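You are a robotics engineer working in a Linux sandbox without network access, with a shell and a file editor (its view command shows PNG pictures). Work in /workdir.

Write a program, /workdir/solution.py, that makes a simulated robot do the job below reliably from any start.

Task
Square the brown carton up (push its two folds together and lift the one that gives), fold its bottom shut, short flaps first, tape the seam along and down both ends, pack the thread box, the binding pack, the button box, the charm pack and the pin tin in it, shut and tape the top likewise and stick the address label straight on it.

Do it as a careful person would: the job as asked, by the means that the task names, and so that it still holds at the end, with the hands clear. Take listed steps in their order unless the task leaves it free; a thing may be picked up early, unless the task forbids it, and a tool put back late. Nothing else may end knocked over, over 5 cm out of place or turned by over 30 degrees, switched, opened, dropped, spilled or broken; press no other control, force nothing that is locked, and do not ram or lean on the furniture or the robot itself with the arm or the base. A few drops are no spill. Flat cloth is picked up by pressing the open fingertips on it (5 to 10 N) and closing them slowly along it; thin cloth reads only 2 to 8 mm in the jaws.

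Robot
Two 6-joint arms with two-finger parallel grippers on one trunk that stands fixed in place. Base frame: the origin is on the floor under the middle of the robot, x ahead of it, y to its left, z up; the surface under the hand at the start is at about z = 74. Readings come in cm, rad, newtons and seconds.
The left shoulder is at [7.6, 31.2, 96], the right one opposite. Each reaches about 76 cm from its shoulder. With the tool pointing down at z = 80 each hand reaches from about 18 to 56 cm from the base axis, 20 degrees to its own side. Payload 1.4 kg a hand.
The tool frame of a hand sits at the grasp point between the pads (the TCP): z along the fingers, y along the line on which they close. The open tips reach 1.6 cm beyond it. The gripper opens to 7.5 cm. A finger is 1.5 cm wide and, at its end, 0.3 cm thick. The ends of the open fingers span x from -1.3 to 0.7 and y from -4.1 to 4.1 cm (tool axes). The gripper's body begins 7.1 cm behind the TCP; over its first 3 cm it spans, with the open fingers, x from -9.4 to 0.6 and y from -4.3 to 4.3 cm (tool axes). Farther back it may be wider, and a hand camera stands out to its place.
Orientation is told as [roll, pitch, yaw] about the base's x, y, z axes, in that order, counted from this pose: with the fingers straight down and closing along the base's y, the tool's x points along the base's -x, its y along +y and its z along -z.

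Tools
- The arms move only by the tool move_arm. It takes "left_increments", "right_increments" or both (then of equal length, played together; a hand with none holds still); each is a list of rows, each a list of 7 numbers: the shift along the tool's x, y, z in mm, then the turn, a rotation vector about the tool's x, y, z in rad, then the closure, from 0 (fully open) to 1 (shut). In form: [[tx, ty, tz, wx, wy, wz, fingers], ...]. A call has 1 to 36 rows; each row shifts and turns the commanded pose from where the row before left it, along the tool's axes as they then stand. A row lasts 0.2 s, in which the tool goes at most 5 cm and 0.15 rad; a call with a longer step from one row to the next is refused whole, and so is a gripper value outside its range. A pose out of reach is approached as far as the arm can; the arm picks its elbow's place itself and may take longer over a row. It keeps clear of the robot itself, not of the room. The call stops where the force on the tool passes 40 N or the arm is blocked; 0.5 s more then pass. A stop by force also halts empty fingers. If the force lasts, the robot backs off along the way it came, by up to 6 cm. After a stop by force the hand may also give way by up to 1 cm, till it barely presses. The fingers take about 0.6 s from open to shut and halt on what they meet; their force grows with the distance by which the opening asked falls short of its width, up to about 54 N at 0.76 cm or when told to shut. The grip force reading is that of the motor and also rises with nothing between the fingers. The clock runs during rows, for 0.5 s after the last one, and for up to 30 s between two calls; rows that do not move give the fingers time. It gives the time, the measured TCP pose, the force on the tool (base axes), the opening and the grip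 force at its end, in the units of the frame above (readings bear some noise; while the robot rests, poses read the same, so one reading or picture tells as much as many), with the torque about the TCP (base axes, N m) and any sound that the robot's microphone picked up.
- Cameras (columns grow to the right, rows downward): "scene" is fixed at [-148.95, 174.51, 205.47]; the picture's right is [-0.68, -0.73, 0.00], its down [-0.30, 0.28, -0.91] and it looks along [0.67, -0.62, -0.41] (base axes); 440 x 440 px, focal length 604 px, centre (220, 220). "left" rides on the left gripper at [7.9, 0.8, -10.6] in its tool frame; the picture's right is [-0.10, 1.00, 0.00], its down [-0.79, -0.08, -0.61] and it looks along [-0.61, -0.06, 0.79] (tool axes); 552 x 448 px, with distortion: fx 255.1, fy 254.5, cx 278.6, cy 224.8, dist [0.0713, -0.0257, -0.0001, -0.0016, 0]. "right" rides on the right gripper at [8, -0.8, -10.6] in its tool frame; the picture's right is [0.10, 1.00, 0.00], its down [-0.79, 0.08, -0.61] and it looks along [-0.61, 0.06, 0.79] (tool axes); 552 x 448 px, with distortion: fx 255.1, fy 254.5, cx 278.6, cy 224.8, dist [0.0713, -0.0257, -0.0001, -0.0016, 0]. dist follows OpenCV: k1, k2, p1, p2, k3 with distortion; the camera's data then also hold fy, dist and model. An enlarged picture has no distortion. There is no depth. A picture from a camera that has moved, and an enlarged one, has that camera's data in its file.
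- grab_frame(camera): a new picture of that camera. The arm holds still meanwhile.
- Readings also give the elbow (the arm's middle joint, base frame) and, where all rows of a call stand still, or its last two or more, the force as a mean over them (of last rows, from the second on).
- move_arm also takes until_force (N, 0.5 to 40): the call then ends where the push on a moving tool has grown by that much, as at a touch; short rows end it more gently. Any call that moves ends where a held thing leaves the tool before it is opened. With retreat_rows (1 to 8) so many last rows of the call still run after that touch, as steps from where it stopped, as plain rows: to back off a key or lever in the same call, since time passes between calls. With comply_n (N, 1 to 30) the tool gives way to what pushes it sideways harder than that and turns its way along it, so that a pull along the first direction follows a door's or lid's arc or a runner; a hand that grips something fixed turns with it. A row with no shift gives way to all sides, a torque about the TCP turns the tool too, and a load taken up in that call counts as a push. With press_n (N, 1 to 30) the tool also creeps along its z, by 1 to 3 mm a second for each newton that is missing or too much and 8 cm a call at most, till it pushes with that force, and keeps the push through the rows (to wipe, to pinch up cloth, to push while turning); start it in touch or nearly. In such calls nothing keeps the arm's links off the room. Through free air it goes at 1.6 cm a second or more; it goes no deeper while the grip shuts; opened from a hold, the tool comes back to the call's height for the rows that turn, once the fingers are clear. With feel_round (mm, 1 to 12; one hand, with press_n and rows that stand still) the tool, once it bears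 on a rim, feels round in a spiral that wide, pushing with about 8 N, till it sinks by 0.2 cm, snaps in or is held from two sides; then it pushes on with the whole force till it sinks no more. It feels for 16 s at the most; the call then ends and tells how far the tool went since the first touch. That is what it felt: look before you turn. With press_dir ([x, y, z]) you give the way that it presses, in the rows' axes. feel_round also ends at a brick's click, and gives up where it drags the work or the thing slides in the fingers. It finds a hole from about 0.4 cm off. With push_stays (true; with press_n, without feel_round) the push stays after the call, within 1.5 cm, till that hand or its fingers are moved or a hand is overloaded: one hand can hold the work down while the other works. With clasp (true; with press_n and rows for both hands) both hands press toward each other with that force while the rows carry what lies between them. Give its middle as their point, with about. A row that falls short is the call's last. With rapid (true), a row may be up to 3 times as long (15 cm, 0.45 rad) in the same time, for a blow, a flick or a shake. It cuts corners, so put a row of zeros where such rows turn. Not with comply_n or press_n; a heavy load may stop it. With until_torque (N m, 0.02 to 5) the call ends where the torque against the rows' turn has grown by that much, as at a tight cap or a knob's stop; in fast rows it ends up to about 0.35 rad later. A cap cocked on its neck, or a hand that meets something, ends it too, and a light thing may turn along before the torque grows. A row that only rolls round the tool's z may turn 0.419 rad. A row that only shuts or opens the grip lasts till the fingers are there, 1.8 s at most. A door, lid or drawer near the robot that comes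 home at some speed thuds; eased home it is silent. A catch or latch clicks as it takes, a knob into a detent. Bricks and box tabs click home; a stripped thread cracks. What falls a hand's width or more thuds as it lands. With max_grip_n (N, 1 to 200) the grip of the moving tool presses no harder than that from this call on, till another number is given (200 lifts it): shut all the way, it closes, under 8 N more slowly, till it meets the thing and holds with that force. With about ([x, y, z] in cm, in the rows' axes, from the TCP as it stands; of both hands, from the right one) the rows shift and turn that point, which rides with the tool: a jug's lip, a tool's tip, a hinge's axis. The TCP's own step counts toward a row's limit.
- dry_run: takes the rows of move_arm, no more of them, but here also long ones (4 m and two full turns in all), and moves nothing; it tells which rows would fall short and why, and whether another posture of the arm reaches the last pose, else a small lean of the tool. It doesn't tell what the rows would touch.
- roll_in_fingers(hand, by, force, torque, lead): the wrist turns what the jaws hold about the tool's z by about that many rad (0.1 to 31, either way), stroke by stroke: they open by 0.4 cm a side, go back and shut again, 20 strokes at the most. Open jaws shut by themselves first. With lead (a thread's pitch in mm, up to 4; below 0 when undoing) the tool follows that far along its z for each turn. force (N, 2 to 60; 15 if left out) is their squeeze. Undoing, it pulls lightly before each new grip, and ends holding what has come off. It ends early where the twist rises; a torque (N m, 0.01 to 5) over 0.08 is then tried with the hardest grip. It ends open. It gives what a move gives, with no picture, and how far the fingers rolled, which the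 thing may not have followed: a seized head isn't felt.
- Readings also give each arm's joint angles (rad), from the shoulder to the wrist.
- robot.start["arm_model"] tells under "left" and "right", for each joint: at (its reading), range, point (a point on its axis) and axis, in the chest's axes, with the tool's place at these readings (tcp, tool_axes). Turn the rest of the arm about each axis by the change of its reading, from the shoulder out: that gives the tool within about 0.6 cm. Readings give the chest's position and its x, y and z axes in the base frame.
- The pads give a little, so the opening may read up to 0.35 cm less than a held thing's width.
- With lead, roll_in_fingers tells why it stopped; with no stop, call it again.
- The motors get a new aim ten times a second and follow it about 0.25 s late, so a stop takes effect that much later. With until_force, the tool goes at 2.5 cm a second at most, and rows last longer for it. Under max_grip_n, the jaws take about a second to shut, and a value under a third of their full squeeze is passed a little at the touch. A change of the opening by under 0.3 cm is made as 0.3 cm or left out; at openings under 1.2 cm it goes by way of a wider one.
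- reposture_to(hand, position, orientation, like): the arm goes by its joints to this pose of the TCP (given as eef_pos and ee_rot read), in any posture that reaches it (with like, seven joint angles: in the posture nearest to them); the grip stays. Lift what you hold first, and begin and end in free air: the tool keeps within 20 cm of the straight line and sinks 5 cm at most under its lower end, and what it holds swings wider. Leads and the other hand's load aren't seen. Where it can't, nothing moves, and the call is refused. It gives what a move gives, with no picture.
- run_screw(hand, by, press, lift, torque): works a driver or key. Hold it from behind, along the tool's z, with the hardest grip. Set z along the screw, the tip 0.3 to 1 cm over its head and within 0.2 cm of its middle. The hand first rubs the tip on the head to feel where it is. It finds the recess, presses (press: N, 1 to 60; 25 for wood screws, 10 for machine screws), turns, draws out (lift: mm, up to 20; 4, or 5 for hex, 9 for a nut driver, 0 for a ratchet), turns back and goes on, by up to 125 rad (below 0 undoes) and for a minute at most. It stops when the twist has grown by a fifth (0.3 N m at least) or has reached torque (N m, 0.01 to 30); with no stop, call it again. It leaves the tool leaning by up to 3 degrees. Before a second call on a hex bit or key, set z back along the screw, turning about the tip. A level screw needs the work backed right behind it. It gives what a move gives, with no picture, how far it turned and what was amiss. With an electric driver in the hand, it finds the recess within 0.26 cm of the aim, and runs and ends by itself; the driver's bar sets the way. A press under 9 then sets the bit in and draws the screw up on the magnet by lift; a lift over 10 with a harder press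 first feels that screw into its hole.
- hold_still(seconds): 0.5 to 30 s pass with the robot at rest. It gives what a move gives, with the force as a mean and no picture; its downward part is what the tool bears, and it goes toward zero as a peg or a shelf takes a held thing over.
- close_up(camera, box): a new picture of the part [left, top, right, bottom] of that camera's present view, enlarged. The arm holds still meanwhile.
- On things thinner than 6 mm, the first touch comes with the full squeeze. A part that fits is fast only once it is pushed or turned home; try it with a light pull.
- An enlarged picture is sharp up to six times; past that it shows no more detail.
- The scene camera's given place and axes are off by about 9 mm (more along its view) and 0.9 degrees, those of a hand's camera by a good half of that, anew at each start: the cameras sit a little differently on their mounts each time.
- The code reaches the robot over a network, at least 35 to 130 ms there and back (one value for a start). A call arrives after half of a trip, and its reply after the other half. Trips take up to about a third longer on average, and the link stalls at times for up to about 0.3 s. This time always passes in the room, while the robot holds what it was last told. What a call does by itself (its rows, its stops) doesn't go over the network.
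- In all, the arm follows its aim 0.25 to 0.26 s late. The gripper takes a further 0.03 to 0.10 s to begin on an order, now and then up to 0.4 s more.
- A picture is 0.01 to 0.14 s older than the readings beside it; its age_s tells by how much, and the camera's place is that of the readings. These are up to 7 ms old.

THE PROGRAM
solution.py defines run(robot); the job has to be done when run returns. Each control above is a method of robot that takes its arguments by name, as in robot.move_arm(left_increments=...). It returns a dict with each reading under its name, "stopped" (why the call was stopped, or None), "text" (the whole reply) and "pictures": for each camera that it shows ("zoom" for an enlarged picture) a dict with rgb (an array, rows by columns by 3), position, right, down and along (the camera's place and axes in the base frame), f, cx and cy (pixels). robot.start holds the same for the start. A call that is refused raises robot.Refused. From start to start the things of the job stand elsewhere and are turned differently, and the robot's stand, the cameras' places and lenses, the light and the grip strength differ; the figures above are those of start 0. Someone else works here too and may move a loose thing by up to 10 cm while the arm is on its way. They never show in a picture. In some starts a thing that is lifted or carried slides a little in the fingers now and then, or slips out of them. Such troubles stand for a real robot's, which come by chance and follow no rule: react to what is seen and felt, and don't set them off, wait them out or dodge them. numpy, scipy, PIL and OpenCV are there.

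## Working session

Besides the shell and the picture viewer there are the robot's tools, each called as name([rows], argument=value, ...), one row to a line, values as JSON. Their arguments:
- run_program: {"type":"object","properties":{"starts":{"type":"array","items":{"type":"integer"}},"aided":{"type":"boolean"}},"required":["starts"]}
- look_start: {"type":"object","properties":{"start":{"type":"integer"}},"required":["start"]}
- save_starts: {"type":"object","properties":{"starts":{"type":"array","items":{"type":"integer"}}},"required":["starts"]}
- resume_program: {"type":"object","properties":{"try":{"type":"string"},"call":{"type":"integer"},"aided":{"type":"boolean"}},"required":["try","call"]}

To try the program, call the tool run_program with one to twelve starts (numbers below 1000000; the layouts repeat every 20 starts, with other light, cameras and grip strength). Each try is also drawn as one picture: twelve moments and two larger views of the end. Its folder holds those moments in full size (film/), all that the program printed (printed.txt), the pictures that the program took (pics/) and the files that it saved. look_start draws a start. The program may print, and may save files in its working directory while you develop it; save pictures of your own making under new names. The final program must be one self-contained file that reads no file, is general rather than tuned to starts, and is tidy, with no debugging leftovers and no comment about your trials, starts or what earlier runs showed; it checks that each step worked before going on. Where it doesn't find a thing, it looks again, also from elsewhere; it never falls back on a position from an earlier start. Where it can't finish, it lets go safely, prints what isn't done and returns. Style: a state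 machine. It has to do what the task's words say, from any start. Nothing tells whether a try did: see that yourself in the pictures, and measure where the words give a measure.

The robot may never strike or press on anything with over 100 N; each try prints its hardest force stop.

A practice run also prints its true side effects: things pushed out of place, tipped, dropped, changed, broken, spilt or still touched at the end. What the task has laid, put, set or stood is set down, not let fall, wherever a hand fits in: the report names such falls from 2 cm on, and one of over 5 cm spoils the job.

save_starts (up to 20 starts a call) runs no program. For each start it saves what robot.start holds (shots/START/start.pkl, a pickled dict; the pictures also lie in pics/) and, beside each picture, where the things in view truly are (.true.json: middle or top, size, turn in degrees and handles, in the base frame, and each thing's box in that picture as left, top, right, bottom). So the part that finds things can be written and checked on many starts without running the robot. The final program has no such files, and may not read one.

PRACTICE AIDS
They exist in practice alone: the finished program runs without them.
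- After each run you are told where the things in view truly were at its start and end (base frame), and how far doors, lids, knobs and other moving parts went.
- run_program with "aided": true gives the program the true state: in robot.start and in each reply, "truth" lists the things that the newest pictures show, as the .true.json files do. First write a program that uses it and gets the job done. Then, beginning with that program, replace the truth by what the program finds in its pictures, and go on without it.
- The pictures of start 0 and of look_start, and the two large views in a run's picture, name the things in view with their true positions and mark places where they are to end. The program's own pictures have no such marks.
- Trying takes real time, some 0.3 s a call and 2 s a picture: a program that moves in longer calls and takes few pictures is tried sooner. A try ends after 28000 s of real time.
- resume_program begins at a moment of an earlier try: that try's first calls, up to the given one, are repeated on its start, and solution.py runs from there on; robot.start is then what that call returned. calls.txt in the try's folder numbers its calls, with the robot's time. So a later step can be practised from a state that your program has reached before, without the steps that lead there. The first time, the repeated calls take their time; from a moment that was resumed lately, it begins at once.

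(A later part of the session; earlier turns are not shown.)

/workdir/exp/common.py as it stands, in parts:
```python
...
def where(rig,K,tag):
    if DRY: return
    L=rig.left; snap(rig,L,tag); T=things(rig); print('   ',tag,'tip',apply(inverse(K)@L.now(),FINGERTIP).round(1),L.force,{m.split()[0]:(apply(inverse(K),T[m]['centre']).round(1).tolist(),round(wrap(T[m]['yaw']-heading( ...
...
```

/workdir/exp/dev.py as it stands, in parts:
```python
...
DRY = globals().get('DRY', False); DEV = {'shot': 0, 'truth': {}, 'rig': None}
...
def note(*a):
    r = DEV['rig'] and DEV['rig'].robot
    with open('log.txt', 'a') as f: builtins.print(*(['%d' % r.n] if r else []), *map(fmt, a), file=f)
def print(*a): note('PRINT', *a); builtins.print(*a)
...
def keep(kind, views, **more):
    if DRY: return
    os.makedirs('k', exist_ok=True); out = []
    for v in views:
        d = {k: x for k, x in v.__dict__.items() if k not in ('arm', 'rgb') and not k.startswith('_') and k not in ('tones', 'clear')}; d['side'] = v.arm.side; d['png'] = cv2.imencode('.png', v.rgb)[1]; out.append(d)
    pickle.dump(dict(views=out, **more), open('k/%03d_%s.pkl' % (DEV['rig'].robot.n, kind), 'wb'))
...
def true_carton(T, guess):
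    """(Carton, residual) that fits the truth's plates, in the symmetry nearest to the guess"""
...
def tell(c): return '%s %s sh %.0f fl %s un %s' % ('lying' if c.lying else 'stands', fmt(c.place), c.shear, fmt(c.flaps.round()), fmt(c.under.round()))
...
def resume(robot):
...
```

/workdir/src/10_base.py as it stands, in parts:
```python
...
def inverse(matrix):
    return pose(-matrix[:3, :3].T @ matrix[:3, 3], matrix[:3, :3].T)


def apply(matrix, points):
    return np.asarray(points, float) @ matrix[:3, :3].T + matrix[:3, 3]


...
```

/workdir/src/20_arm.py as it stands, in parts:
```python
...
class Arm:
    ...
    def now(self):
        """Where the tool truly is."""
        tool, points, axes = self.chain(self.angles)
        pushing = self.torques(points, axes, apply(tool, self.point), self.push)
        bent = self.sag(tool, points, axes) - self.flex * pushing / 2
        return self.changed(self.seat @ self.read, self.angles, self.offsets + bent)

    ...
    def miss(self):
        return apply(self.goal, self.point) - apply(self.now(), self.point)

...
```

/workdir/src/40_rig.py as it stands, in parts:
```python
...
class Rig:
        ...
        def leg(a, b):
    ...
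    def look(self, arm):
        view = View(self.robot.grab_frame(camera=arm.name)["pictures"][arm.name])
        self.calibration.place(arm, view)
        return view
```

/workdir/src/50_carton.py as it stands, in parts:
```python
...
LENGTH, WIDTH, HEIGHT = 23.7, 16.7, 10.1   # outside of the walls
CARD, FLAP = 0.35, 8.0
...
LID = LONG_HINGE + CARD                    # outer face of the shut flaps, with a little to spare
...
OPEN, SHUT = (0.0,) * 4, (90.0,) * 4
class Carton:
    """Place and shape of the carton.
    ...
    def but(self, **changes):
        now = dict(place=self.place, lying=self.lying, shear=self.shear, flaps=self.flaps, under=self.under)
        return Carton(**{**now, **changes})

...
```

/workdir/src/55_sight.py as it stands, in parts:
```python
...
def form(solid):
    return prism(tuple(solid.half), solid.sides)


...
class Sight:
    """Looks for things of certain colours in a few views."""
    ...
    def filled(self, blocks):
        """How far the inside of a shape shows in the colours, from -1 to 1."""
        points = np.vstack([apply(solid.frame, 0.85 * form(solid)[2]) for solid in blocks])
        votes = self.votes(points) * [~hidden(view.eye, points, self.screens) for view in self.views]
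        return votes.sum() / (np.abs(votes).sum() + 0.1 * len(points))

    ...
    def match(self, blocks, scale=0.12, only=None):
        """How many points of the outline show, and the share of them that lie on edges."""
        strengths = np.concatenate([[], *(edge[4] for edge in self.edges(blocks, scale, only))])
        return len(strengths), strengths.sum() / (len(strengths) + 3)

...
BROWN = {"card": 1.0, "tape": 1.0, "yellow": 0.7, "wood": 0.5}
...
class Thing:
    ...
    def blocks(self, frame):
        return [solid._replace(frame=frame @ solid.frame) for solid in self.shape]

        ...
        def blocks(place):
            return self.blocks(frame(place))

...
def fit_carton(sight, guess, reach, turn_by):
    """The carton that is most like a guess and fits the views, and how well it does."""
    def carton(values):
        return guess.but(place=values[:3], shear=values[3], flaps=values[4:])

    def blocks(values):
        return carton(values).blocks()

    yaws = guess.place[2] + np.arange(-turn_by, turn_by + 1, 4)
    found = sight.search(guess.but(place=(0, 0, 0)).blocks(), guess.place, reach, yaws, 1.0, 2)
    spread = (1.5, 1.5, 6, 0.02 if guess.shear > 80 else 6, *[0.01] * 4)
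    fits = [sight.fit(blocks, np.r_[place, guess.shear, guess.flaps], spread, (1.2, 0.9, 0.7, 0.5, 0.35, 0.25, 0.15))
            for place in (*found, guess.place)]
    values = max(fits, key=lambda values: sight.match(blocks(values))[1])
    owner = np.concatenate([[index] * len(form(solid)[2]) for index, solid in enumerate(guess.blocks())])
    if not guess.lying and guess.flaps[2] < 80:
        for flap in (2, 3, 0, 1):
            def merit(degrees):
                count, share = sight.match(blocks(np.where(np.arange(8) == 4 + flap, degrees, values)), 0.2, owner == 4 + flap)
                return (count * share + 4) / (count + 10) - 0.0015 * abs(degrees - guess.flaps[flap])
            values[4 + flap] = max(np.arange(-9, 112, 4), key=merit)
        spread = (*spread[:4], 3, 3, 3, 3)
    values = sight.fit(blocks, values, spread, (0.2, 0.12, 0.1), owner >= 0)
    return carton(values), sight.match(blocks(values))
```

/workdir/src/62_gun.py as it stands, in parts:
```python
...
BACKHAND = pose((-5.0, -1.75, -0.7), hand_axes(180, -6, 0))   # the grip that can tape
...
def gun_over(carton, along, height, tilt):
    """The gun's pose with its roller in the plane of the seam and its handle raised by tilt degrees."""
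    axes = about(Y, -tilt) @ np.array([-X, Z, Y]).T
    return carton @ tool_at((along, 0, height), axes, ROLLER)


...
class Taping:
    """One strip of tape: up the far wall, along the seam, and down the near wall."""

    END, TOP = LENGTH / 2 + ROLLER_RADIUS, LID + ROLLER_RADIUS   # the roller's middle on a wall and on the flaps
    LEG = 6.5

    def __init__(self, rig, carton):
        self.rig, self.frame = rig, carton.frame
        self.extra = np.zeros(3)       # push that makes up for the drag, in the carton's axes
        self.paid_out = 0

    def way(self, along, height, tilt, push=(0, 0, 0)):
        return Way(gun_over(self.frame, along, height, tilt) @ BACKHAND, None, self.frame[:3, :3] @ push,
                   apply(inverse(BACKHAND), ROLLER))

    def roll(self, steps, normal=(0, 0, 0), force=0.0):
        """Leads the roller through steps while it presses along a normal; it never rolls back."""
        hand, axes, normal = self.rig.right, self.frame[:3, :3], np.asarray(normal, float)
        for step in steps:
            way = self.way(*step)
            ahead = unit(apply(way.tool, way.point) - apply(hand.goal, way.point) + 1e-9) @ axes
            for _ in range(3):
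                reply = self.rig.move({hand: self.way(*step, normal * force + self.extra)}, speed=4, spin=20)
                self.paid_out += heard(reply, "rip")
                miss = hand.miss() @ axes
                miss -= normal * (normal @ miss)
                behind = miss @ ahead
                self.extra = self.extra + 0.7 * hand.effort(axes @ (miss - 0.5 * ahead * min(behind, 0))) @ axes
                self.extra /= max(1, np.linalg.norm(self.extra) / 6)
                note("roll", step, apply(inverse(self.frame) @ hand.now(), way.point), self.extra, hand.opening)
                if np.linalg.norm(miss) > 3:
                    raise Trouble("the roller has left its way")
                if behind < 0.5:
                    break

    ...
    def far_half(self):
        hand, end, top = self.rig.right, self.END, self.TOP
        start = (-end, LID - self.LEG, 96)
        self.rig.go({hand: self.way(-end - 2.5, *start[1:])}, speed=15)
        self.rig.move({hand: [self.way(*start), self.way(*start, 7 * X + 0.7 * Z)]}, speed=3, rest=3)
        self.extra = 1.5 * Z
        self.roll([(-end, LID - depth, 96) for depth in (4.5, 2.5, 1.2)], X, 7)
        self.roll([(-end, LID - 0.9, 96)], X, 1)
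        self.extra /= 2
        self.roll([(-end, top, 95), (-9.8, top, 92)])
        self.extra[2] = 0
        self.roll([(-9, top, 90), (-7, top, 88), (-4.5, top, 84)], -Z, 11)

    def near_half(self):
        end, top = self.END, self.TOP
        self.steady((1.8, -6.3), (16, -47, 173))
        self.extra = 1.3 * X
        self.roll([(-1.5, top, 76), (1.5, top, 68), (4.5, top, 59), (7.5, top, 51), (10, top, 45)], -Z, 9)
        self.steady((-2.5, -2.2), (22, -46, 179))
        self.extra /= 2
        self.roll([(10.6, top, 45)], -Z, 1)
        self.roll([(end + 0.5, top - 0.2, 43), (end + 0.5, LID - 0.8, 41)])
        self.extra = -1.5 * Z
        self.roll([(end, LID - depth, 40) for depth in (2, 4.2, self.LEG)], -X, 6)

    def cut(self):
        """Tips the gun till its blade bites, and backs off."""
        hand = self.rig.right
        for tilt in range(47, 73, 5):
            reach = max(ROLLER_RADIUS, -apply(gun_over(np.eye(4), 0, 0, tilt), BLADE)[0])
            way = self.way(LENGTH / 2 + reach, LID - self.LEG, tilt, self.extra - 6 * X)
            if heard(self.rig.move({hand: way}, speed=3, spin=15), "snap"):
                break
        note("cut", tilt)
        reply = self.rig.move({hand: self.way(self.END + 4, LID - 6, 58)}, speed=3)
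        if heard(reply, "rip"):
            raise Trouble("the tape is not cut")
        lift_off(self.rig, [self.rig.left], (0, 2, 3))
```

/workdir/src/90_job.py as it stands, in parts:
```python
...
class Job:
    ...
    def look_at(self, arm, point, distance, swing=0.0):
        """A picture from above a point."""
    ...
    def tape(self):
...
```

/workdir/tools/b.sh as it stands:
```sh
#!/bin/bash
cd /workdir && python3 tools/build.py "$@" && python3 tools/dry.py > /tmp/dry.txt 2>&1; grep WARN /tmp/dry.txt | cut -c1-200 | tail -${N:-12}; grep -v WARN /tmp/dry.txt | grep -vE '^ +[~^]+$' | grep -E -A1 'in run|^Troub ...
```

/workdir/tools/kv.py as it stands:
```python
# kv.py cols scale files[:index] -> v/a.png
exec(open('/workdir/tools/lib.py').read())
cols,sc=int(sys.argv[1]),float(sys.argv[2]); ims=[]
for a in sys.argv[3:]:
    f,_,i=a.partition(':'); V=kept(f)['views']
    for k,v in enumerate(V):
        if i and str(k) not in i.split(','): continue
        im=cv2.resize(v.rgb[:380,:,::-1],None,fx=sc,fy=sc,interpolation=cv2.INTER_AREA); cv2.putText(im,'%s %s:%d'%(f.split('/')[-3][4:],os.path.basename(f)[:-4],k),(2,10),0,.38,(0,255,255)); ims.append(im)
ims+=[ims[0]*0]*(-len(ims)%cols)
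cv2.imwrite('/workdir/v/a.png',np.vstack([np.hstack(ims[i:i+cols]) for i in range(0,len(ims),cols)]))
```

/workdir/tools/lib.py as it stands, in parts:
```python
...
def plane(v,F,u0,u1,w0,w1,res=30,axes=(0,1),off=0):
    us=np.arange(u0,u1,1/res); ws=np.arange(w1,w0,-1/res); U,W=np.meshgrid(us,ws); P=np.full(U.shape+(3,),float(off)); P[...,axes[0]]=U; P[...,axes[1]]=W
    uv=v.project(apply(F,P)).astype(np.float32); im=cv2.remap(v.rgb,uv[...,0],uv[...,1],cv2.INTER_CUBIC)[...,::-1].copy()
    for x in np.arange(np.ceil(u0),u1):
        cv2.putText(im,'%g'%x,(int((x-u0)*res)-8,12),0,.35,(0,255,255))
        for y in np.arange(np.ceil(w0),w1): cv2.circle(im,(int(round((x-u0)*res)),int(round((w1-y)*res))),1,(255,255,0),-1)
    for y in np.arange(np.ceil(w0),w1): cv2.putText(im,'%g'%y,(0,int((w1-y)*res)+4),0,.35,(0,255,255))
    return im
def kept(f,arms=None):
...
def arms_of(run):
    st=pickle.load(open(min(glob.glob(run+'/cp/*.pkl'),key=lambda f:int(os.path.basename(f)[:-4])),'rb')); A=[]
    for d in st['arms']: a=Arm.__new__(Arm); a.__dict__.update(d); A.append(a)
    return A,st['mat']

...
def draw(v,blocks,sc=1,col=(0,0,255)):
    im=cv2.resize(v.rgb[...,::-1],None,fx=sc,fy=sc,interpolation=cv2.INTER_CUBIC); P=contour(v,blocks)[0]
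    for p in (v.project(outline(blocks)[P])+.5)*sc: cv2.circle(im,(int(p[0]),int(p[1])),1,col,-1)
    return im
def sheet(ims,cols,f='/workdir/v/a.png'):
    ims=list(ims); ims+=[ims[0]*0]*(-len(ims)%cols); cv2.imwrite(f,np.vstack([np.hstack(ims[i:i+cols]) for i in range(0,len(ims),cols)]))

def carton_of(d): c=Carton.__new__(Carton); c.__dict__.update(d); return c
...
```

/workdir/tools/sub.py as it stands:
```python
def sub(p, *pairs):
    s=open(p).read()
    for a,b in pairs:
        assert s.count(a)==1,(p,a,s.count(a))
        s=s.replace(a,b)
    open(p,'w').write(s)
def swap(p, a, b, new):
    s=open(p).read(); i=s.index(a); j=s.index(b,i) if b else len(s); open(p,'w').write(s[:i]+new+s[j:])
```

```bash
cd /workdir && python3 - <<'E'
exec(open('tools/sub.py').read())
sub('src/62_gun.py',
('''                note("roll", step, apply(inverse(self.frame) @ hand.now(), way.point), self.extra, hand.opening)''',
'''                note("roll", step, apply(inverse(self.frame) @ hand.now(), way.point), self.extra, hand.opening, np.degrees(np.arcsin(-(hand.now() @ inverse(BACKHAND))[2, 0])))'''),
('''        self.paid_out = 0
''','''        self.paid_out = 0
        self.rise = 0.0                # by how much the roller lies higher than the arm's readings tell
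'''),
('gun_over(self.frame, along, height, tilt) @ BACKHAND','gun_over(self.frame, along, height - self.rise, tilt) @ BACKHAND'),
('''        self.roll([(end + 0.5, top - 0.2, 43), (end + 0.5, LID - 0.8, 41)])
        self.extra = -1.5 * Z
        self.roll([(end, LID - depth, 40) for depth in (2, 4.2, self.LEG)], -X, 6)
''','''        self.rise = np.clip(self.rig.right.miss()[2] - CARD / 2, 0, 0.8)
        self.roll([(end + 0.6, top - 0.2, 43), (end + 0.7, LID - 0.6, 41), (end + 0.6, LID - 2.3, 40)])
        self.extra = -1.5 * Z
        self.roll([(end, LID - 2.5, 40)], -X, 3)
        self.roll([(end, LID - depth, 40) for depth in (3.2, 5.2, self.LEG)], -X, 6)
'''),('LEG = 6.5','LEG = 7.0'),
('start = (-end, LID - self.LEG, 96)','start = (-end, LID - 6.5, 96)'))
E
cat > exp/e33.py <<'E'
_roll=Taping.roll
def roll(self,steps,normal=(0,0,0),force=0.0):
    if steps[0][0]<13: return _roll(self,steps,normal,force)
    if force==6: steps=[(self.END,LID-d,40) for d in (3.2,4,4.8,5.6,6.3,7)]
    for s in steps:
        _roll(self,[s],normal,force)
        if s[1]<4 and not DRY:
            v=self.rig.look(self.rig.right); keep('side',[v]); t=v.truth.get('red tape gun'); F=v.tool@inverse(BACKHAND)
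            c,res=true_carton(v.truth,DEV['job'].carton)
            if t: note('    gun off',F[:3,:3].T@(t['centre']+DEV['off']-F[:3,3]), c and tell(c),res)
Taping.roll=roll
def run(robot):
    job=resume(robot)
    try: job.tape()
    except Trouble as t: note(t)
    if DRY: return
    K=job.carton.frame; v=job.look_at(job.rig.left,apply(K,(12,0,2)),14); keep('leg',[v])
E
CP=063_start12:434 S=12 tools/b.sh exp/truth.py exp/e33.py
```

```text
dry ok, t=132
```

resume_program(try="063_start12", call=434, aided=true)

```text
start 12: the program ran to its end; ended at 1015 s after 70 calls; force stops 0; side effects: none; picture: runs/064_start12/film.png
truly, at the start (base frame, cm): thread box middle [56.0, 25.0, 76.1], turned -90.0 degrees; brown carton inside top [35.0, -8.5, 82.3], turned -90.0 degrees; binding pack middle [47.0, 25.0, 75.6], turned -90.0 degrees; button box middle [38.0, 26.0, 75.9], turned -90.0 degrees; charm pack middle [53.0, 14.3, 75.8], turned -90.0 degrees; pin tin middle [41.0, 14.5, 75.7], turned -90.0 degrees; address label middle [59.9, -31.0, 81.5], turned -90.0 degrees; brown carton left bottom flap middle [30.8, -5.0, 74.8], turned to 0.0 degrees (shut 90.0, open 0.0); brown carton front bottom flap middle [30.4, -8.5, 74.2], turned to 0.0 degrees (shut 90.0, open 0.0); brown carton left wall middle [39.5, -5.0, 74.8], turned to 2.0 degrees (shut 90.0, open 0.0); brown carton back bottom flap middle [30.4, -24.5, 75.1], turned to 0.0 degrees (shut 90.0, open 0.0); brown carton back wall middle [39.5, -24.5, 75.1], turned to 178.0 degrees (shut 90.0, open 0.0); brown carton left top flap middle [48.2, -5.0, 74.8], turned to 0.0 degrees (shut 90.0, open 0.0); brown carton front top flap middle [48.6, -8.5, 74.2], turned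 to 0.0 degrees (shut 90.0, open 0.0); brown carton right bottom flap middle [30.8, -28.0, 74.5], turned to -0.0 degrees (shut 90.0, open 0.0); brown carton right wall middle [39.5, -28.0, 74.5], turned to 2.0 degrees (shut 90.0, open 0.0)
truly, at the end (base frame, cm): brown carton middle [48.4, -1.0, 79.2], turned -30.0 degrees; address label middle [59.9, -31.0, 81.5], turned -90.0 degrees; red tape gun middle [38.9, -55.1, 76.9], turned 40.0 degrees; brown carton left top flap middle [37.7, -4.2, 83.9], turned to 90.0 degrees (shut 90.0, open 0.0); brown carton left wall middle [34.2, -2.2, 79.2], turned to 89.5 degrees (shut 90.0, open 0.0); brown carton front top flap middle [46.3, -4.5, 84.3], turned to 90.3 degrees (shut 90.0, open 0.0); brown carton back top flap middle [42.2, -11.6, 84.3], turned to 90.1 degrees (shut 90.0, open 0.0); brown carton back wall middle [40.2, -15.1, 79.2], turned to 90.5 degrees (shut 90.0, open 0.0); brown carton right top flap middle [50.8, -11.9, 83.9], turned to 90.0 degrees (shut 90.0, open 0.0); brown carton right wall middle [54.3, -14.0, 79.2], turned to 89.5 degrees (shut 90.0, open 0.0); order board middle [47.0, 20.5, 74.3], turned -90.0 degrees; label feeder middle [62.5, -31.0, 77.7], turned -90.0 degrees
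truly, parts that move: brown carton left bottom flap turns from 90 (shut) to 0 (open) degrees: 0 at the start, 0 to 152.1 on the way, 89.7 at the end; brown carton front bottom flap turns from 90 (shut) to 0 (open) degrees: 0 at the start, -2 to 90.3 on the way, 90 at the end; brown carton left wall turns from 90 (shut) to 0 (open) degrees: 2 at the start, 2 to 95.2 on the way, 89.5 at the end; brown carton back bottom flap turns from 90 (shut) to 0 (open) degrees: 0 at the start, -3.2 to 90.4 on the way, 90 at the end; brown carton back wall turns from 90 (shut) to 0 (open) degrees: 178 at the start, 45 to 178 on the way, 90.5 at the end; brown carton left top flap turns from 90 (shut) to 0 (open) degrees: 0 at the start, 0 to 137.9 on the way, 90 at the end; brown carton front top flap turns from 90 (shut) to 0 (open) degrees: 0 at the start, -2.1 to 90.3 on the way, 90.3 at the end; brown carton right bottom flap turns from 90 (shut) to 0 (open) degrees: -0 at the start, -0 to 153.5 on the way, 89.7 at the end
```

```bash
cd /workdir && sed -n '/10.6 6.65/,$p' runs/064_start12/log.txt | cut -c1-150; python3 tools/kv.py 3 0.7 $(ls runs/064_start12/k/*side.pkl | sed -n '1p;3p;5p;7p;8p') runs/064_start12/k/*leg.pkl
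```

```text
471 roll (10.6 6.65 45) (10.98 -0.13 6.3) (-0.39 -1.06 -1.04) 2.19 46.34
472 roll (13.65 6.45 43) (13.82 0.08 5.86) (0.23 -0.09 -0.09) 2.19 43.89
473 roll (13.75 4.85 41) (13.86 -0.24 4.93) (0.11 -0.1 -0.32) 2.19 41.65
474 roll (13.65 3.15 40) (13.8 -0.06 3.05) (-0.4 -0.66 -0.79) 2.19 40.64
475     gun off (0.22 0.09 -0.36) stands (43.94 -7.95 149.2) sh -0 fl (90 90 90 90) un (90 90 90 90) 0.08
476 roll (13.05 2.95 40) (13.38 0.35 2.27) (-0.28 -0.41 -1.37) 2.19 41.07
477     gun off (-0.02 -0.07 -0.37) stands (43.94 -7.95 149.2) sh -0 fl (90 90 90 90) un (90 90 90 90) 0.08
478 roll (13.05 2.25 40) (13.27 0.1 1.88) (-0.41 -0.62 -1.43) 2.19 40.70
479     gun off (-0.03 -0.17 -0.3) stands (43.94 -7.95 149.2) sh -0 fl (90 90 90 90) un (90 90 90 90) 0.08
480 roll (13.05 1.45 40) (13.25 0.1 1.13) (-0.61 -0.91 -1.57) 2.19 40.73
481     gun off (-0.08 -0.14 -0.34) stands (43.94 -7.95 149.2) sh -0 fl (90 90 90 90) un (90 90 90 90) 0.08
482 roll (13.05 0.65 40) (13.26 0.08 0.35) (-0.75 -1.11 -1.66) 2.19 40.63
483     gun off (-0.05 -0.13 -0.3) stands (43.94 -7.95 149.2) sh -0 fl (90 90 90 90) un (90 90 90 90) 0.08
484    ! heard: snap, rip
484 roll (13.05 -0.15 40) (13.27 0.05 -0.37) (-0.88 -1.29 -1.77) 2.19 40.75
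485     gun off (-0.06 -0.14 -0.3) stands (43.94 -7.95 149.2) sh -0 fl (90 90 90 90) un (90 90 90 90) 0.08
486 roll (13.05 -0.85 40) (13.25 -0.06 -1.14) (-0.4 -0.66 -1.26) 2.19 40.36
487     gun off (-0 -0.18 -0.32) stands (43.94 -7.95 149.2) sh -0 fl (90 90 90 90) un (90 90 90 90) 0.08
488 roll (13.05 -1.55 40) (13.23 -0.11 -1.79) (0.18 0.12 -0.67) 2.19 40.41
489     gun off (0.02 -0.25 -0.33) stands (43.94 -7.95 149.2) sh -0 fl (90 90 90 90) un (90 90 90 90) 0.08
491    ! heard: snap
491 cut 52
497    held gundown red tape gun off (0.34 0.14 -0.31) tilt 1 yaw 0.27 2.19
```

View /workdir/v/a.png

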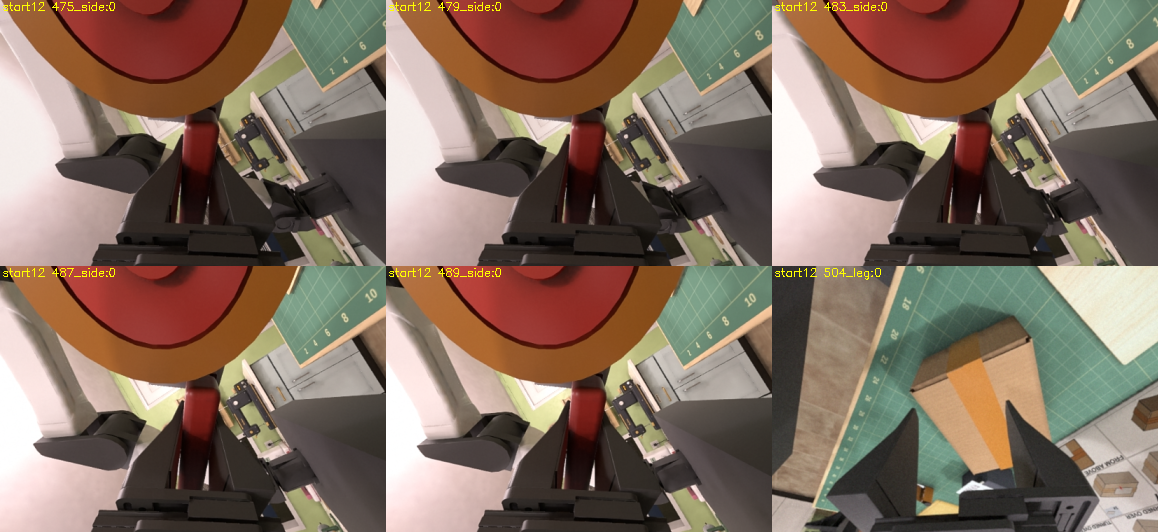

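```bash
cd /workdir && cat > /tmp/t2.py <<'E'
exec(open('/workdir/tools/lib.py').read())
A=arms_of('runs/063_start12')[0]
v=kept(glob.glob('runs/064_start12/k/*leg.pkl')[0],A)['views'][0]
c=Carton((44.3,-8.2,150),False,flaps=SHUT,under=SHUT)
c,q=fit_carton(Sight([v],BROWN),c,3,8); print(tell(c),q,apply(inverse(c.frame),v.eye))
a=plane(v,c.frame,-9,9,-5.5,6.5,30,(1,2),LENGTH/2); b=plane(v,c.frame,-13,13,-6,6,30,(0,1),5.3)
cv2.imwrite('v/a.png',np.hstack([a,b]))
E
python3 /tmp/t2.py
```

```text
S [ 43.8  -7.9 149.2] sh -0 fl [90. 90. 90. 90.] (137, np.float64(0.8987663788454873)) [20.73 -4.25 26.37]
```

View /workdir/v/a.png

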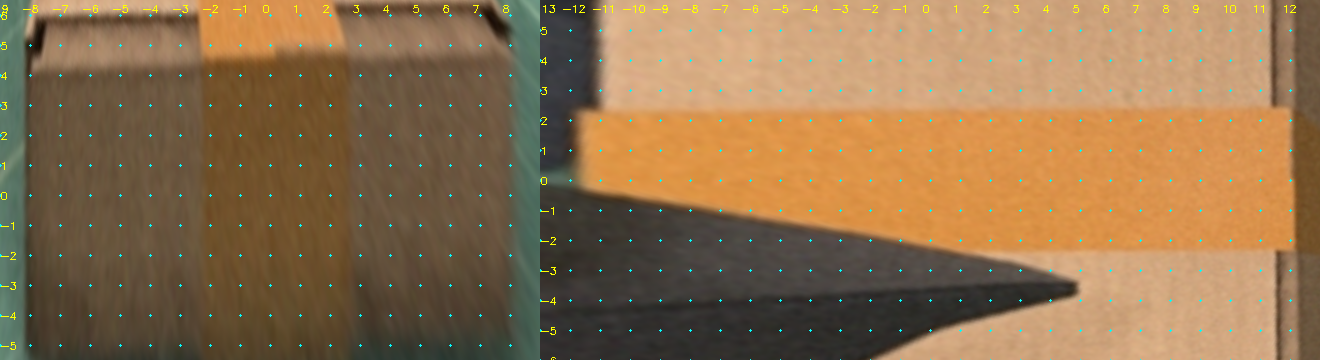

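```bash
cd /workdir && ls runs/063_start12/k | tr '\n' ' '; cat > /tmp/t2.py <<'E'
exec(open('/workdir/tools/lib.py').read())
ims=[]
for run in ('063_start12','063_start2'):
  A=arms_of('runs/'+run)[0]
  for f in sorted(glob.glob('runs/%s/k/*carton.pkl'%run)):
    d=kept(f,A); c=carton_of(d['found'])
    if c.under[2]<45 and c.flaps[2]<80 or c.lying and c.under[2]<45: continue
    for v in d['views']:
        e=apply(inverse(c.frame),v.eye)
        if abs(e[0])>14.5 and len(ims)<12:
            im=plane(v,c.frame,-5,5,-6,6,22,(1,2),np.sign(e[0])*LENGTH/2); cv2.putText(im,'%s %s %d'%(run[9:],f[-14:-11],e[0]),(30,250),0,.5,(255,255,255)); ims.append(im)
sheet(ims,6)
E
python3 /tmp/t2.py
```

```text
027_carton.pkl 027_survey.pkl 029_find.pkl 035_gunup.pkl 037_gundown.pkl 046_carton.pkl 064_carton.pkl 079_carton.pkl 101_carton.pkl 115_carton.pkl 159_carton.pkl 161_find.pkl 167_gunup.pkl 209_gundown.pkl 219_carton.pkl 234_carton.pkl 250_carton.pkl 253_find.pkl 260_lifted.pkl 262_entry.pkl 270_inside.pkl 274_find.pkl 281_lifted.pkl 283_entry.pkl 291_inside.pkl 295_find.pkl 302_lifted.pkl 304_entry.pkl 309_inside.pkl 320_lifted.pkl 322_entry.pkl 327_inside.pkl 338_lifted.pkl 341_entry.pkl 346_inside.pkl 351_carton.pkl 365_carton.pkl 388_carton.pkl 434_carton.pkl 436_find.pkl 442_gunup.pkl 485_gundown.pkl 495_carton.pkl 514_carton.pkl 517_find.pkl 555_carton.pkl 557_find.pkl 563_gunup.pkl 565_gundown.pkl 
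```

View /workdir/v/a.png

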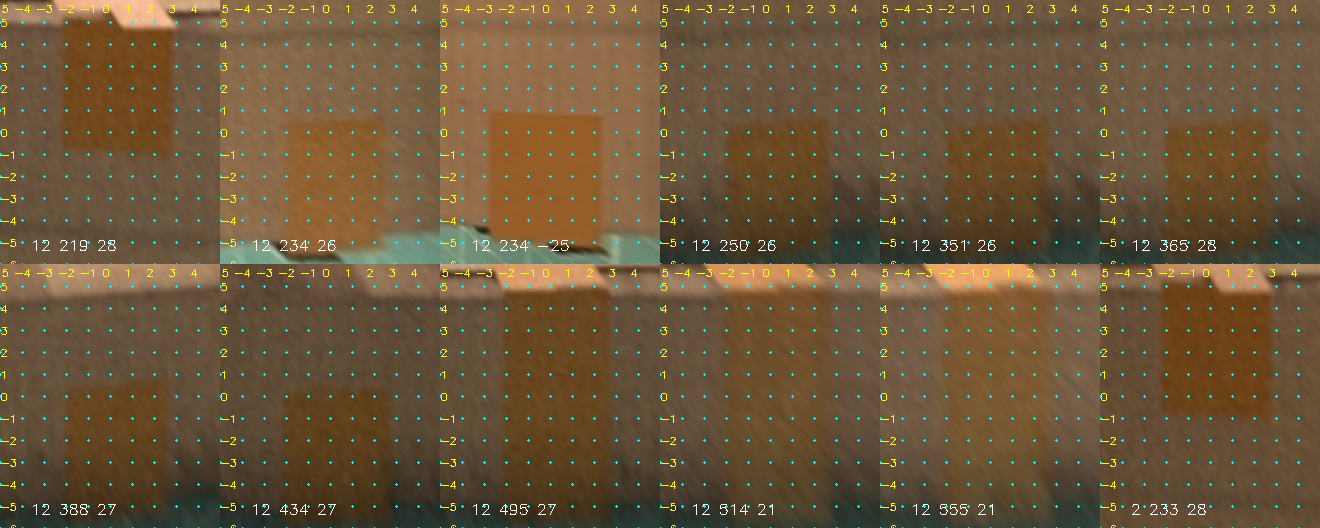

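```bash
cd /workdir && python3 - <<'E'
exec(open('tools/sub.py').read())
sub('src/62_gun.py',('LEG = 7.0','LEG = 5.5'),('start = (-end, LID - 6.5, 96)','start = (-end, LID - self.LEG, 96)'),
('for depth in (3.2, 5.2, self.LEG)','for depth in (3.2, 4.4, self.LEG)'),('for depth in (4.5, 2.5, 1.2)','for depth in (4.0, 2.5, 1.2)'),
('LID - 6, 58','LID - 5, 58'))
E
cat > /tmp/t3.py <<'E'
exec(open('/workdir/tools/lib.py').read())
A=arms_of('runs/063_start1')[0]
d=kept(sys.argv[1],A); c=carton_of(d['found']); t=carton_of(d['true']); t=c.but(flaps=t.flaps)
sheet([draw(v,x.blocks(),1.2)[:440] for x in (c,t) for v in d['views']],2)
owner = np.concatenate([[index] * len(form(solid)[2]) for index, solid in enumerate(c.blocks())])
s=Sight(d['views'],BROWN)
for deg in range(-9,112,8):
    fl=c.flaps.copy(); fl[1]=deg; n,sh=s.match(c.but(flaps=fl).blocks(),0.2,owner==5); print(deg,n,round(sh,2),round((n*sh+4)/(n+10),2),end=' | ')
E
python3 /tmp/t3.py runs/063_start1/k/143_carton.pkl
```

```text
-9 60 0.46 0.45 | -1 59 0.57 0.55 | 7 50 0.6 0.57 | 15 52 0.62 0.58 | 23 62 0.46 0.45 | 31 69 0.34 0.35 | 39 52 0.2 0.23 | 47 50 0.16 0.2 | 55 49 0.13 0.18 | 63 46 0.32 0.33 | 71 42 0.08 0.14 | 79 38 0.1 0.16 | 87 36 0.42 0.42 | 95 33 0.53 0.5 | 103 31 0.23 0.27 | 111 27 0.15 0.22 | 
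```

View /workdir/v/a.png

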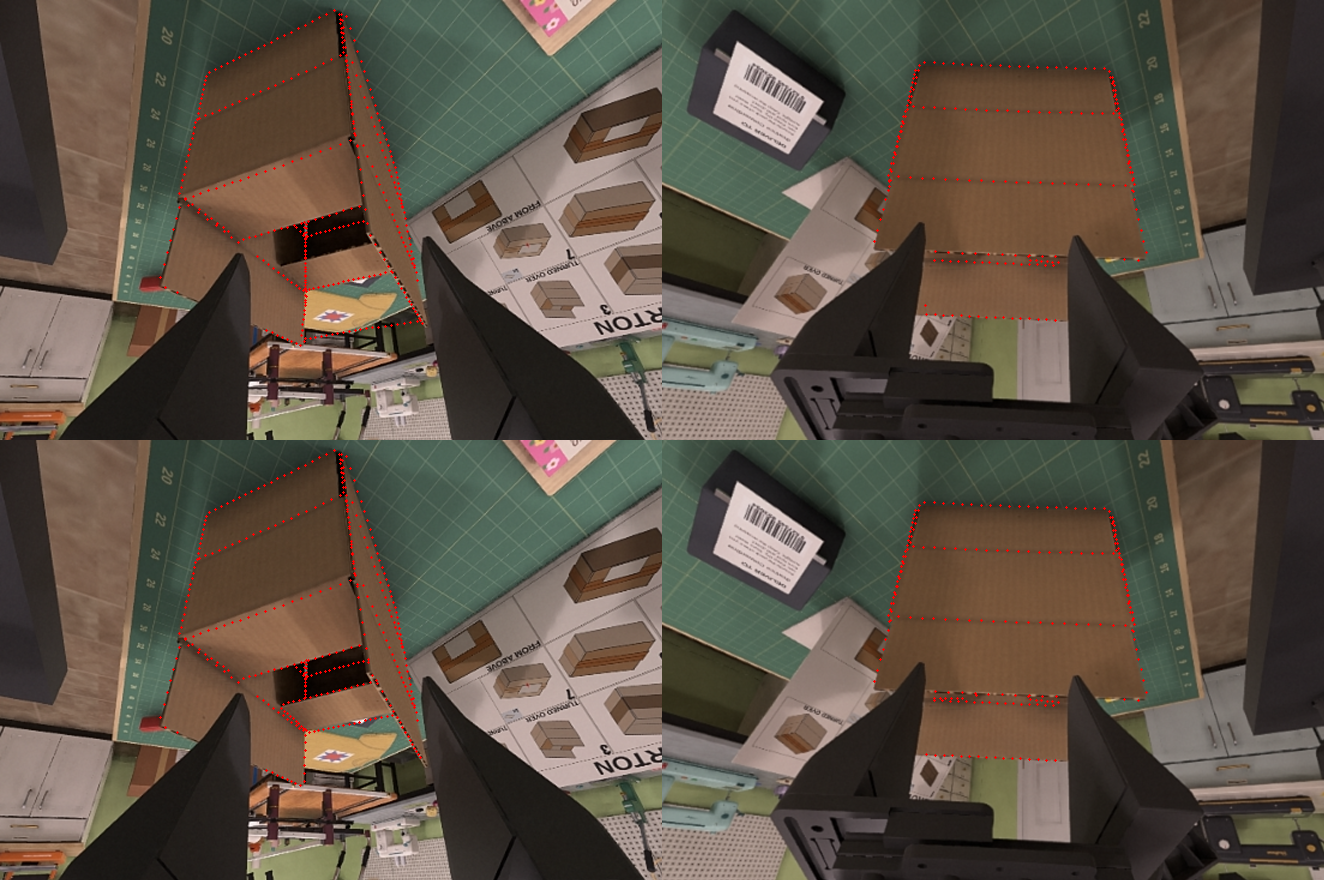

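```bash
cd /workdir && python3 - <<'E'
exec(open('tools/sub.py').read())
sub('src/55_sight.py',
('''                count, share = sight.match(blocks(np.where(np.arange(8) == 4 + flap, degrees, values)), 0.2, owner == 4 + flap)
                return (count * share + 4) / (count + 10) - 0.0015 * abs(degrees - guess.flaps[flap])
''','''                bent = blocks(np.where(np.arange(8) == 4 + flap, degrees, values))
                count, share = sight.match(bent, 0.2, owner == 4 + flap)
                return ((count * share + 4) / (count + 10) + 0.4 * sight.filled([bent[4 + flap]])
                        - 0.0015 * abs(degrees - guess.flaps[flap]))
'''))
E
cat > exp/p3.py <<'E'
exec(open('/workdir/tools/lib.py').read())
mode=sys.argv[1]; E=[]
for run in sorted(glob.glob('runs/'+sys.argv[2])):
  A=arms_of(run)[0]
  for f in sorted(glob.glob(run+'/k/*carton.pkl')):
    d=kept(f,A); g=carton_of(d['guess'])
    if g.lying or not d['true'] or d['res']>.5 or g.flaps[2]>80: continue
    t=carton_of(d['true'])
    if mode=='wrong': g=g.but(flaps=OPEN if t.flaps[0]>40 else (85,85,50,50))
    c,q=fit_carton(Sight(d['views'],BROWN),g,12,32); e=c.flaps-t.flaps; E.append(np.abs(e))
    if np.abs(e).max()>7: print(f[5:],tell(c),t.flaps.round(),round(q[1],2))
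print(len(E),np.mean(E,0))
E
(python3 exp/p3.py right '063_start[0-3]' > /tmp/a.txt & python3 exp/p3.py right '063_start[467]' > /tmp/b.txt; wait); cat /tmp/a.txt /tmp/b.txt;  (python3 exp/p3.py wrong '063_start[0-3]' > /tmp/a.txt & python3 exp/p3.py wrong '063_start[467]' > /tmp/b.txt; wait); cat /tmp/a.txt /tmp/b.txt
```

```text
063_start0/k/194_carton.pkl S [ 43.1  -9.8 148. ] sh 2 fl [90. 90. 50. 62.] [92. 92. 51. 52.] 0.87
32 [1.17 0.82 0.49 1.03]
28 [1.07 1.14 0.69 0.71]
063_start0/k/097_carton.pkl S [ 43.9  -9.3 145.3] sh 6 fl [  0. 111.  -1.  -1.] [ 0.  0.  0. -1.] 0.84
063_start0/k/119_carton.pkl S [ 43.1 -10.  145.5] sh 1 fl [ 3. 92. -2. -1.] [91. 92. -1. -1.] 0.87
063_start0/k/141_carton.pkl S [ 42.6 -10.3 146.7] sh 2 fl [ 2. 92. -2. -1.] [92. 92. -1. -1.] 0.87
063_start0/k/155_carton.pkl S [ 43.4  -9.5 148.4] sh 2 fl [ 3. 92. -1.  0.] [92. 92. -1. -0.] 0.86
063_start0/k/194_carton.pkl S [ 43.1  -9.8 147.9] sh 3 fl [90. 90. 50. 62.] [92. 92. 51. 52.] 0.87
063_start0/k/423_carton.pkl S [ 43.3  -8.7 149.5] sh -2 fl [ 5. 87.  1.  0.] [83. 86.  0.  0.] 0.88
063_start0/k/488_carton.pkl S [ 43.9  -8.6 146.5] sh 1 fl [90. 97. 54. 55.] [88. 88. 53. 53.] 0.9
063_start1/k/099_carton.pkl S [ 43.6  -9.2 143.8] sh 6 fl [  0. 104.  -1.  -0.] [ 0.  0.  0. -1.] 0.85
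063_start1/k/121_carton.pkl S [ 42.9  -9.5 145.3] sh 2 fl [16. 92. -1. -1.] [92. 92. -1. -1.] 0.88
063_start1/k/143_carton.pkl S [ 42.4  -9.7 146.6] sh 2 fl [20. 92. -1. -1.] [93. 92. -1. -1.] 0.88
063_start1/k/156_carton.pkl S [ 43.   -9.5 145.2] sh 2 fl [16. 92. -1. -0.] [92. 92. -1. -1.] 0.88
063_start1/k/178_carton.pkl S [ 42.4  -9.7 146.7] sh 2 fl [19. 92. -1.  0.] [93. 92. -1. -1.] 0.88
063_start1/k/191_carton.pkl S [ 43.   -9.3 145.1] sh 2 fl [16. 92. -1.  0.] [93. 92. -1. -0.] 0.88
063_start1/k/213_carton.pkl S [ 42.3  -9.6 146.5] sh 2 fl [18. 12. -2.  0.] [93. 92. -1. -0.] 0.87
063_start1/k/226_carton.pkl S [ 43.2  -9.4 145.3] sh 3 fl [15. 92. -1.  1.] [93. 92. -1.  0.] 0.88
063_start2/k/098_carton.pkl S [ 43.9  -9.2 143.7] sh 7 fl [  0. 105.  -1.  -0.] [ 0.  0.  0. -1.] 0.83
063_start2/k/120_carton.pkl S [ 42.8  -9.7 144. ] sh 1 fl [ 1. 94. -2. -1.] [92. 94. -1. -1.] 0.87
063_start2/k/133_carton.pkl S [ 43.8  -9.2 147.9] sh 1 fl [ 3. 94. -1. -0.] [92. 93. -1. -1.] 0.86
063_start2/k/398_carton.pkl S [ 43.3  -8.3 149. ] sh -2 fl [ 4. 87.  1. -0.] [83. 86.  0. -0.] 0.87
063_start3/k/098_carton.pkl S [ 43.8  -9.2 145.7] sh 5 fl [  1. 111.  -1.   0.] [ 0.  0.  0. -1.] 0.83
063_start3/k/120_carton.pkl S [ 43.1  -9.5 146.1] sh 1 fl [ 3. 89. -1. -1.] [91. 89. -1. -1.] 0.87
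063_start3/k/134_carton.pkl S [ 43.6  -9.  148.5] sh 1 fl [ 2. 89. -3.  0.] [91. 89. -1. -1.] 0.86
32 [41.53 16.91  0.6   1.1 ]
063_start4/k/099_carton.pkl S [ 44.1  -9.1 144.2] sh 5 fl [  1. 106.  -1.  -0.] [ 0.  0.  0. -1.] 0.83
063_start4/k/121_carton.pkl S [ 43.5  -9.4 146. ] sh 2 fl [ 3. 90. -1. -1.] [91. 90. -1. -1.] 0.86
063_start4/k/135_carton.pkl S [ 43.9  -9.  148.5] sh 2 fl [ 3. 90. -1.  0.] [91. 90. -1. -0.] 0.86
063_start4/k/421_carton.pkl S [ 43.8  -8.1 149.5] sh -2 fl [ 3. 87.  0.  0.] [92. 86.  0.  0.] 0.87
063_start6/k/096_carton.pkl S [ 43.8  -9.3 145.2] sh 7 fl [  0. 102.  -1.  -1.] [ 0.  0.  0. -1.] 0.83
063_start6/k/118_carton.pkl S [ 42.6  -9.9 145.5] sh 0 fl [15. 96. -1. -1.] [91. 95. -1. -1.] 0.87
063_start6/k/132_carton.pkl S [ 43.3  -9.2 148. ] sh 2 fl [ 8. 96. -1.  0.] [91. 95. -1.  0.] 0.86
063_start6/k/175_carton.pkl S [ 43.9  -8.7 147.3] sh 3 fl [84. 94. 47. 63.] [91. 95. 49. 51.] 0.87
063_start6/k/403_carton.pkl S [ 43.5  -8.6 149.3] sh -2 fl [ 4. 87.  1.  0.] [83. 86.  0.  0.] 0.87
063_start7/k/098_carton.pkl S [ 44.1  -9.1 145.7] sh 6 fl [  0. 112.  -1.  -1.] [ 0.  0.  0. -1.] 0.82
063_start7/k/120_carton.pkl S [ 43.3  -9.5 146.1] sh 1 fl [ 2. 94. -1. -1.] [91. 94. -1. -1.] 0.86
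063_start7/k/134_carton.pkl S [ 43.7  -8.8 148.3] sh 1 fl [ 2. 93. -1. -1.] [91. 94. -1. -1.] 0.85
063_start7/k/176_carton.pkl S [ 44.4  -8.2 147.8] sh 3 fl [87. 93. 48. 64.] [91. 93. 49. 52.] 0.86
063_start7/k/408_carton.pkl S [ 43.8  -8.4 149.8] sh -2 fl [ 5. 87. -0. -0.] [83. 86.  0. -0.] 0.86
28 [27.96 12.79  0.67  1.43]
```

```bash
cd /workdir && python3 - <<'E'
exec(open('tools/sub.py').read())
sub('src/55_sight.py',
('''                count, share = sight.match(bent, 0.2, owner == 4 + flap)
                return ((count * share + 4) / (count + 10) + 0.4 * sight.filled([bent[4 + flap]])
                        - 0.0015 * abs(degrees - guess.flaps[flap]))
''','''                count, share = sight.match(bent, 0.2, owner >= 0)
                return count * (share - 0.4) + 20 * sight.filled([bent[4 + flap]]) - 0.03 * abs(degrees - guess.flaps[flap])
'''))
E
cat > /tmp/p3.sh <<'E'
for m in right wrong; do (python3 exp/p3.py $m '063_start[0-3]' > /tmp/a.txt & python3 exp/p3.py $m '063_start[467]' > /tmp/b.txt; wait); cat /tmp/a.txt /tmp/b.txt | cut -c5- | sed 's/_carton.pkl S \[[^]]*\]//' | tail -${N:-16}; done
E
bash /tmp/p3.sh
```

```text
start1/k/213 sh 2 fl [19. 92. -2.  1.] [93. 92. -1. -0.] 0.88
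start1/k/226 sh 3 fl [15. 92. -1.  1.] [93. 92. -1.  0.] 0.88
start2/k/120 sh 1 fl [20. 93. -1. -1.] [92. 94. -1. -1.] 0.87
start2/k/133 sh 1 fl [ 3. 94. -1. -0.] [92. 93. -1. -1.] 0.86
start2/k/398 sh -2 fl [ 6. 87.  0. -1.] [83. 86.  0. -0.] 0.87
34.34  0.77  0.53  1.02]
start4/k/121 sh 2 fl [26. 90. -1. -1.] [91. 90. -1. -1.] 0.86
start4/k/135 sh 2 fl [25. 90. -1.  0.] [91. 90. -1. -0.] 0.86
start4/k/421 sh -3 fl [ 3. 87.  0.  0.] [92. 86.  0.  0.] 0.87
start6/k/118 sh 0 fl [15. 95. -1. -1.] [91. 95. -1. -1.] 0.87
start6/k/132 sh 2 fl [14. 96. -1.  0.] [91. 95. -1.  0.] 0.87
start6/k/403 sh -2 fl [ 4. 87.  1.  0.] [83. 86.  0.  0.] 0.87
start7/k/120 sh 1 fl [ 2. 93. -1. -1.] [91. 94. -1. -1.] 0.86
start7/k/134 sh 1 fl [ 2. 93. -1. -0.] [91. 94. -1. -1.] 0.85
start7/k/408 sh -2 fl [ 5. 86. -0. -0.] [83. 86.  0. -0.] 0.86
25.88  1.01  0.68  0.7 ]
start3/k/173 sh 2 fl [90. 89. 51. 62.] [91. 90. 51. 51.] 0.84
40.51  0.93  0.49  1.89]
start4/k/121 sh 2 fl [26. 90. -1. -1.] [91. 90. -1. -1.] 0.86
start4/k/135 sh 2 fl [22. 90. -1.  0.] [91. 90. -1. -0.] 0.86
start4/k/175 sh 2 fl [90. 90. 50. 61.] [91. 90. 51. 51.] 0.85
start4/k/421 sh -2 fl [ 3. 87.  0.  0.] [92. 86.  0.  0.] 0.87
start6/k/118 sh 0 fl [15. 95. -1. -1.] [91. 95. -1. -1.] 0.87
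start6/k/132 sh 2 fl [ 3. 96. -1.  0.] [91. 95. -1.  0.] 0.86
start6/k/175 sh 3 fl [90. 94. 48. 63.] [91. 95. 49. 51.] 0.87
start6/k/403 sh -2 fl [ 4. 87.  1.  0.] [83. 86.  0.  0.] 0.87
start6/k/451 sh 0 fl [85. 88. 51. 63.] [88. 88. 51. 51.] 0.85
start7/k/120 sh 1 fl [ 2. 94. -1. -1.] [91. 94. -1. -1.] 0.86
start7/k/134 sh 1 fl [ 2. 93. -1. -1.] [91. 94. -1. -1.] 0.85
start7/k/176 sh 3 fl [90. 92. 49. 64.] [91. 93. 49. 52.] 0.86
start7/k/408 sh -2 fl [ 5. 87. -0. -0.] [83. 86.  0. -0.] 0.86
26.28  1.02  0.64  2.07]
```

```bash
cd /workdir && python3 - <<'E'
exec(open('tools/sub.py').read())
sub('src/55_sight.py',
('''                count, share = sight.match(bent, 0.2, owner >= 0)
                return count * (share - 0.4) + 20 * sight.filled([bent[4 + flap]]) - 0.03 * abs(degrees - guess.flaps[flap])
''','''                count, share = sight.match(bent, 0.2, free_edge == 4 + flap)
                return count * (share - 0.3) + 12 * sight.filled([bent[4 + flap]]) - 0.02 * abs(degrees - guess.flaps[flap])
'''),
('''    owner = np.concatenate([[index] * len(form(solid)[2]) for index, solid in enumerate(guess.blocks())])
''','''    free_edge = np.concatenate([np.where(form(solid)[3][:, 0] == 1, index, -1) for index, solid in enumerate(guess.blocks())])
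'''),('(0.2, 0.12, 0.1), owner >= 0)','(0.2, 0.12, 0.1), np.ones(len(free_edge), bool))'))
E
bash /tmp/p3.sh
```

```text
start0/k/471 sh 0 fl [87. 88. 48. 63.] [88. 87. 49. 51.] 0.85
1.02 1.11 0.71 1.27]
start6/k/096 sh 7 fl [ 0. -8. -1. -0.] [ 0.  0.  0. -1.] 0.86
start6/k/451 sh 0 fl [85. 88. 51. 60.] [88. 88. 51. 51.] 0.86
start7/k/176 sh 3 fl [88. 92. 48. 63.] [91. 93. 49. 52.] 0.86
start7/k/454 sh 0 fl [84. 88. 51. 59.] [88. 88. 51. 51.] 0.86
1.28 1.84 0.7  1.51]
start0/k/097 sh 6 fl [70. -3. -1.  1.] [ 0.  0.  0. -1.] 0.88
start0/k/194 sh 3 fl [90. 11. 50. 54.] [92. 92. 51. 52.] 0.83
start2/k/120 sh 1 fl [21. 93. -3. -1.] [92. 94. -1. -1.] 0.87
start3/k/098 sh 5 fl [70. -5. -1.  0.] [ 0.  0.  0. -1.] 0.86
start3/k/173 sh 2 fl [87.  6. 51. 53.] [91. 90. 51. 51.] 0.83
7.57 6.41 0.65 0.99]
start4/k/099 sh 5 fl [ 68. 106.  -1.   0.] [ 0.  0.  0. -1.] 0.82
start4/k/398 sh -2 fl [89.  5.  1.  0.] [0. 0. 1. 0.] 0.88
start6/k/096 sh 7 fl [66. -8. -1. -1.] [ 0.  0.  0. -1.] 0.85
start6/k/451 sh 1 fl [87. 88. 51. 60.] [88. 88. 51. 51.] 0.86
start7/k/098 sh 6 fl [ 73. 112.  -1.  -1.] [ 0.  0.  0. -1.] 0.82
start7/k/176 sh 3 fl [87. 35. 48. 54.] [91. 93. 49. 52.] 0.81
start7/k/386 sh -1 fl [91.  2.  0. -0.] [-0. -1.  1. -0.] 0.87
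start7/k/454 sh 1 fl [84. 88. 51. 60.] [88. 88. 51. 51.] 0.86
14.97 11.51  0.64  1.21]
```

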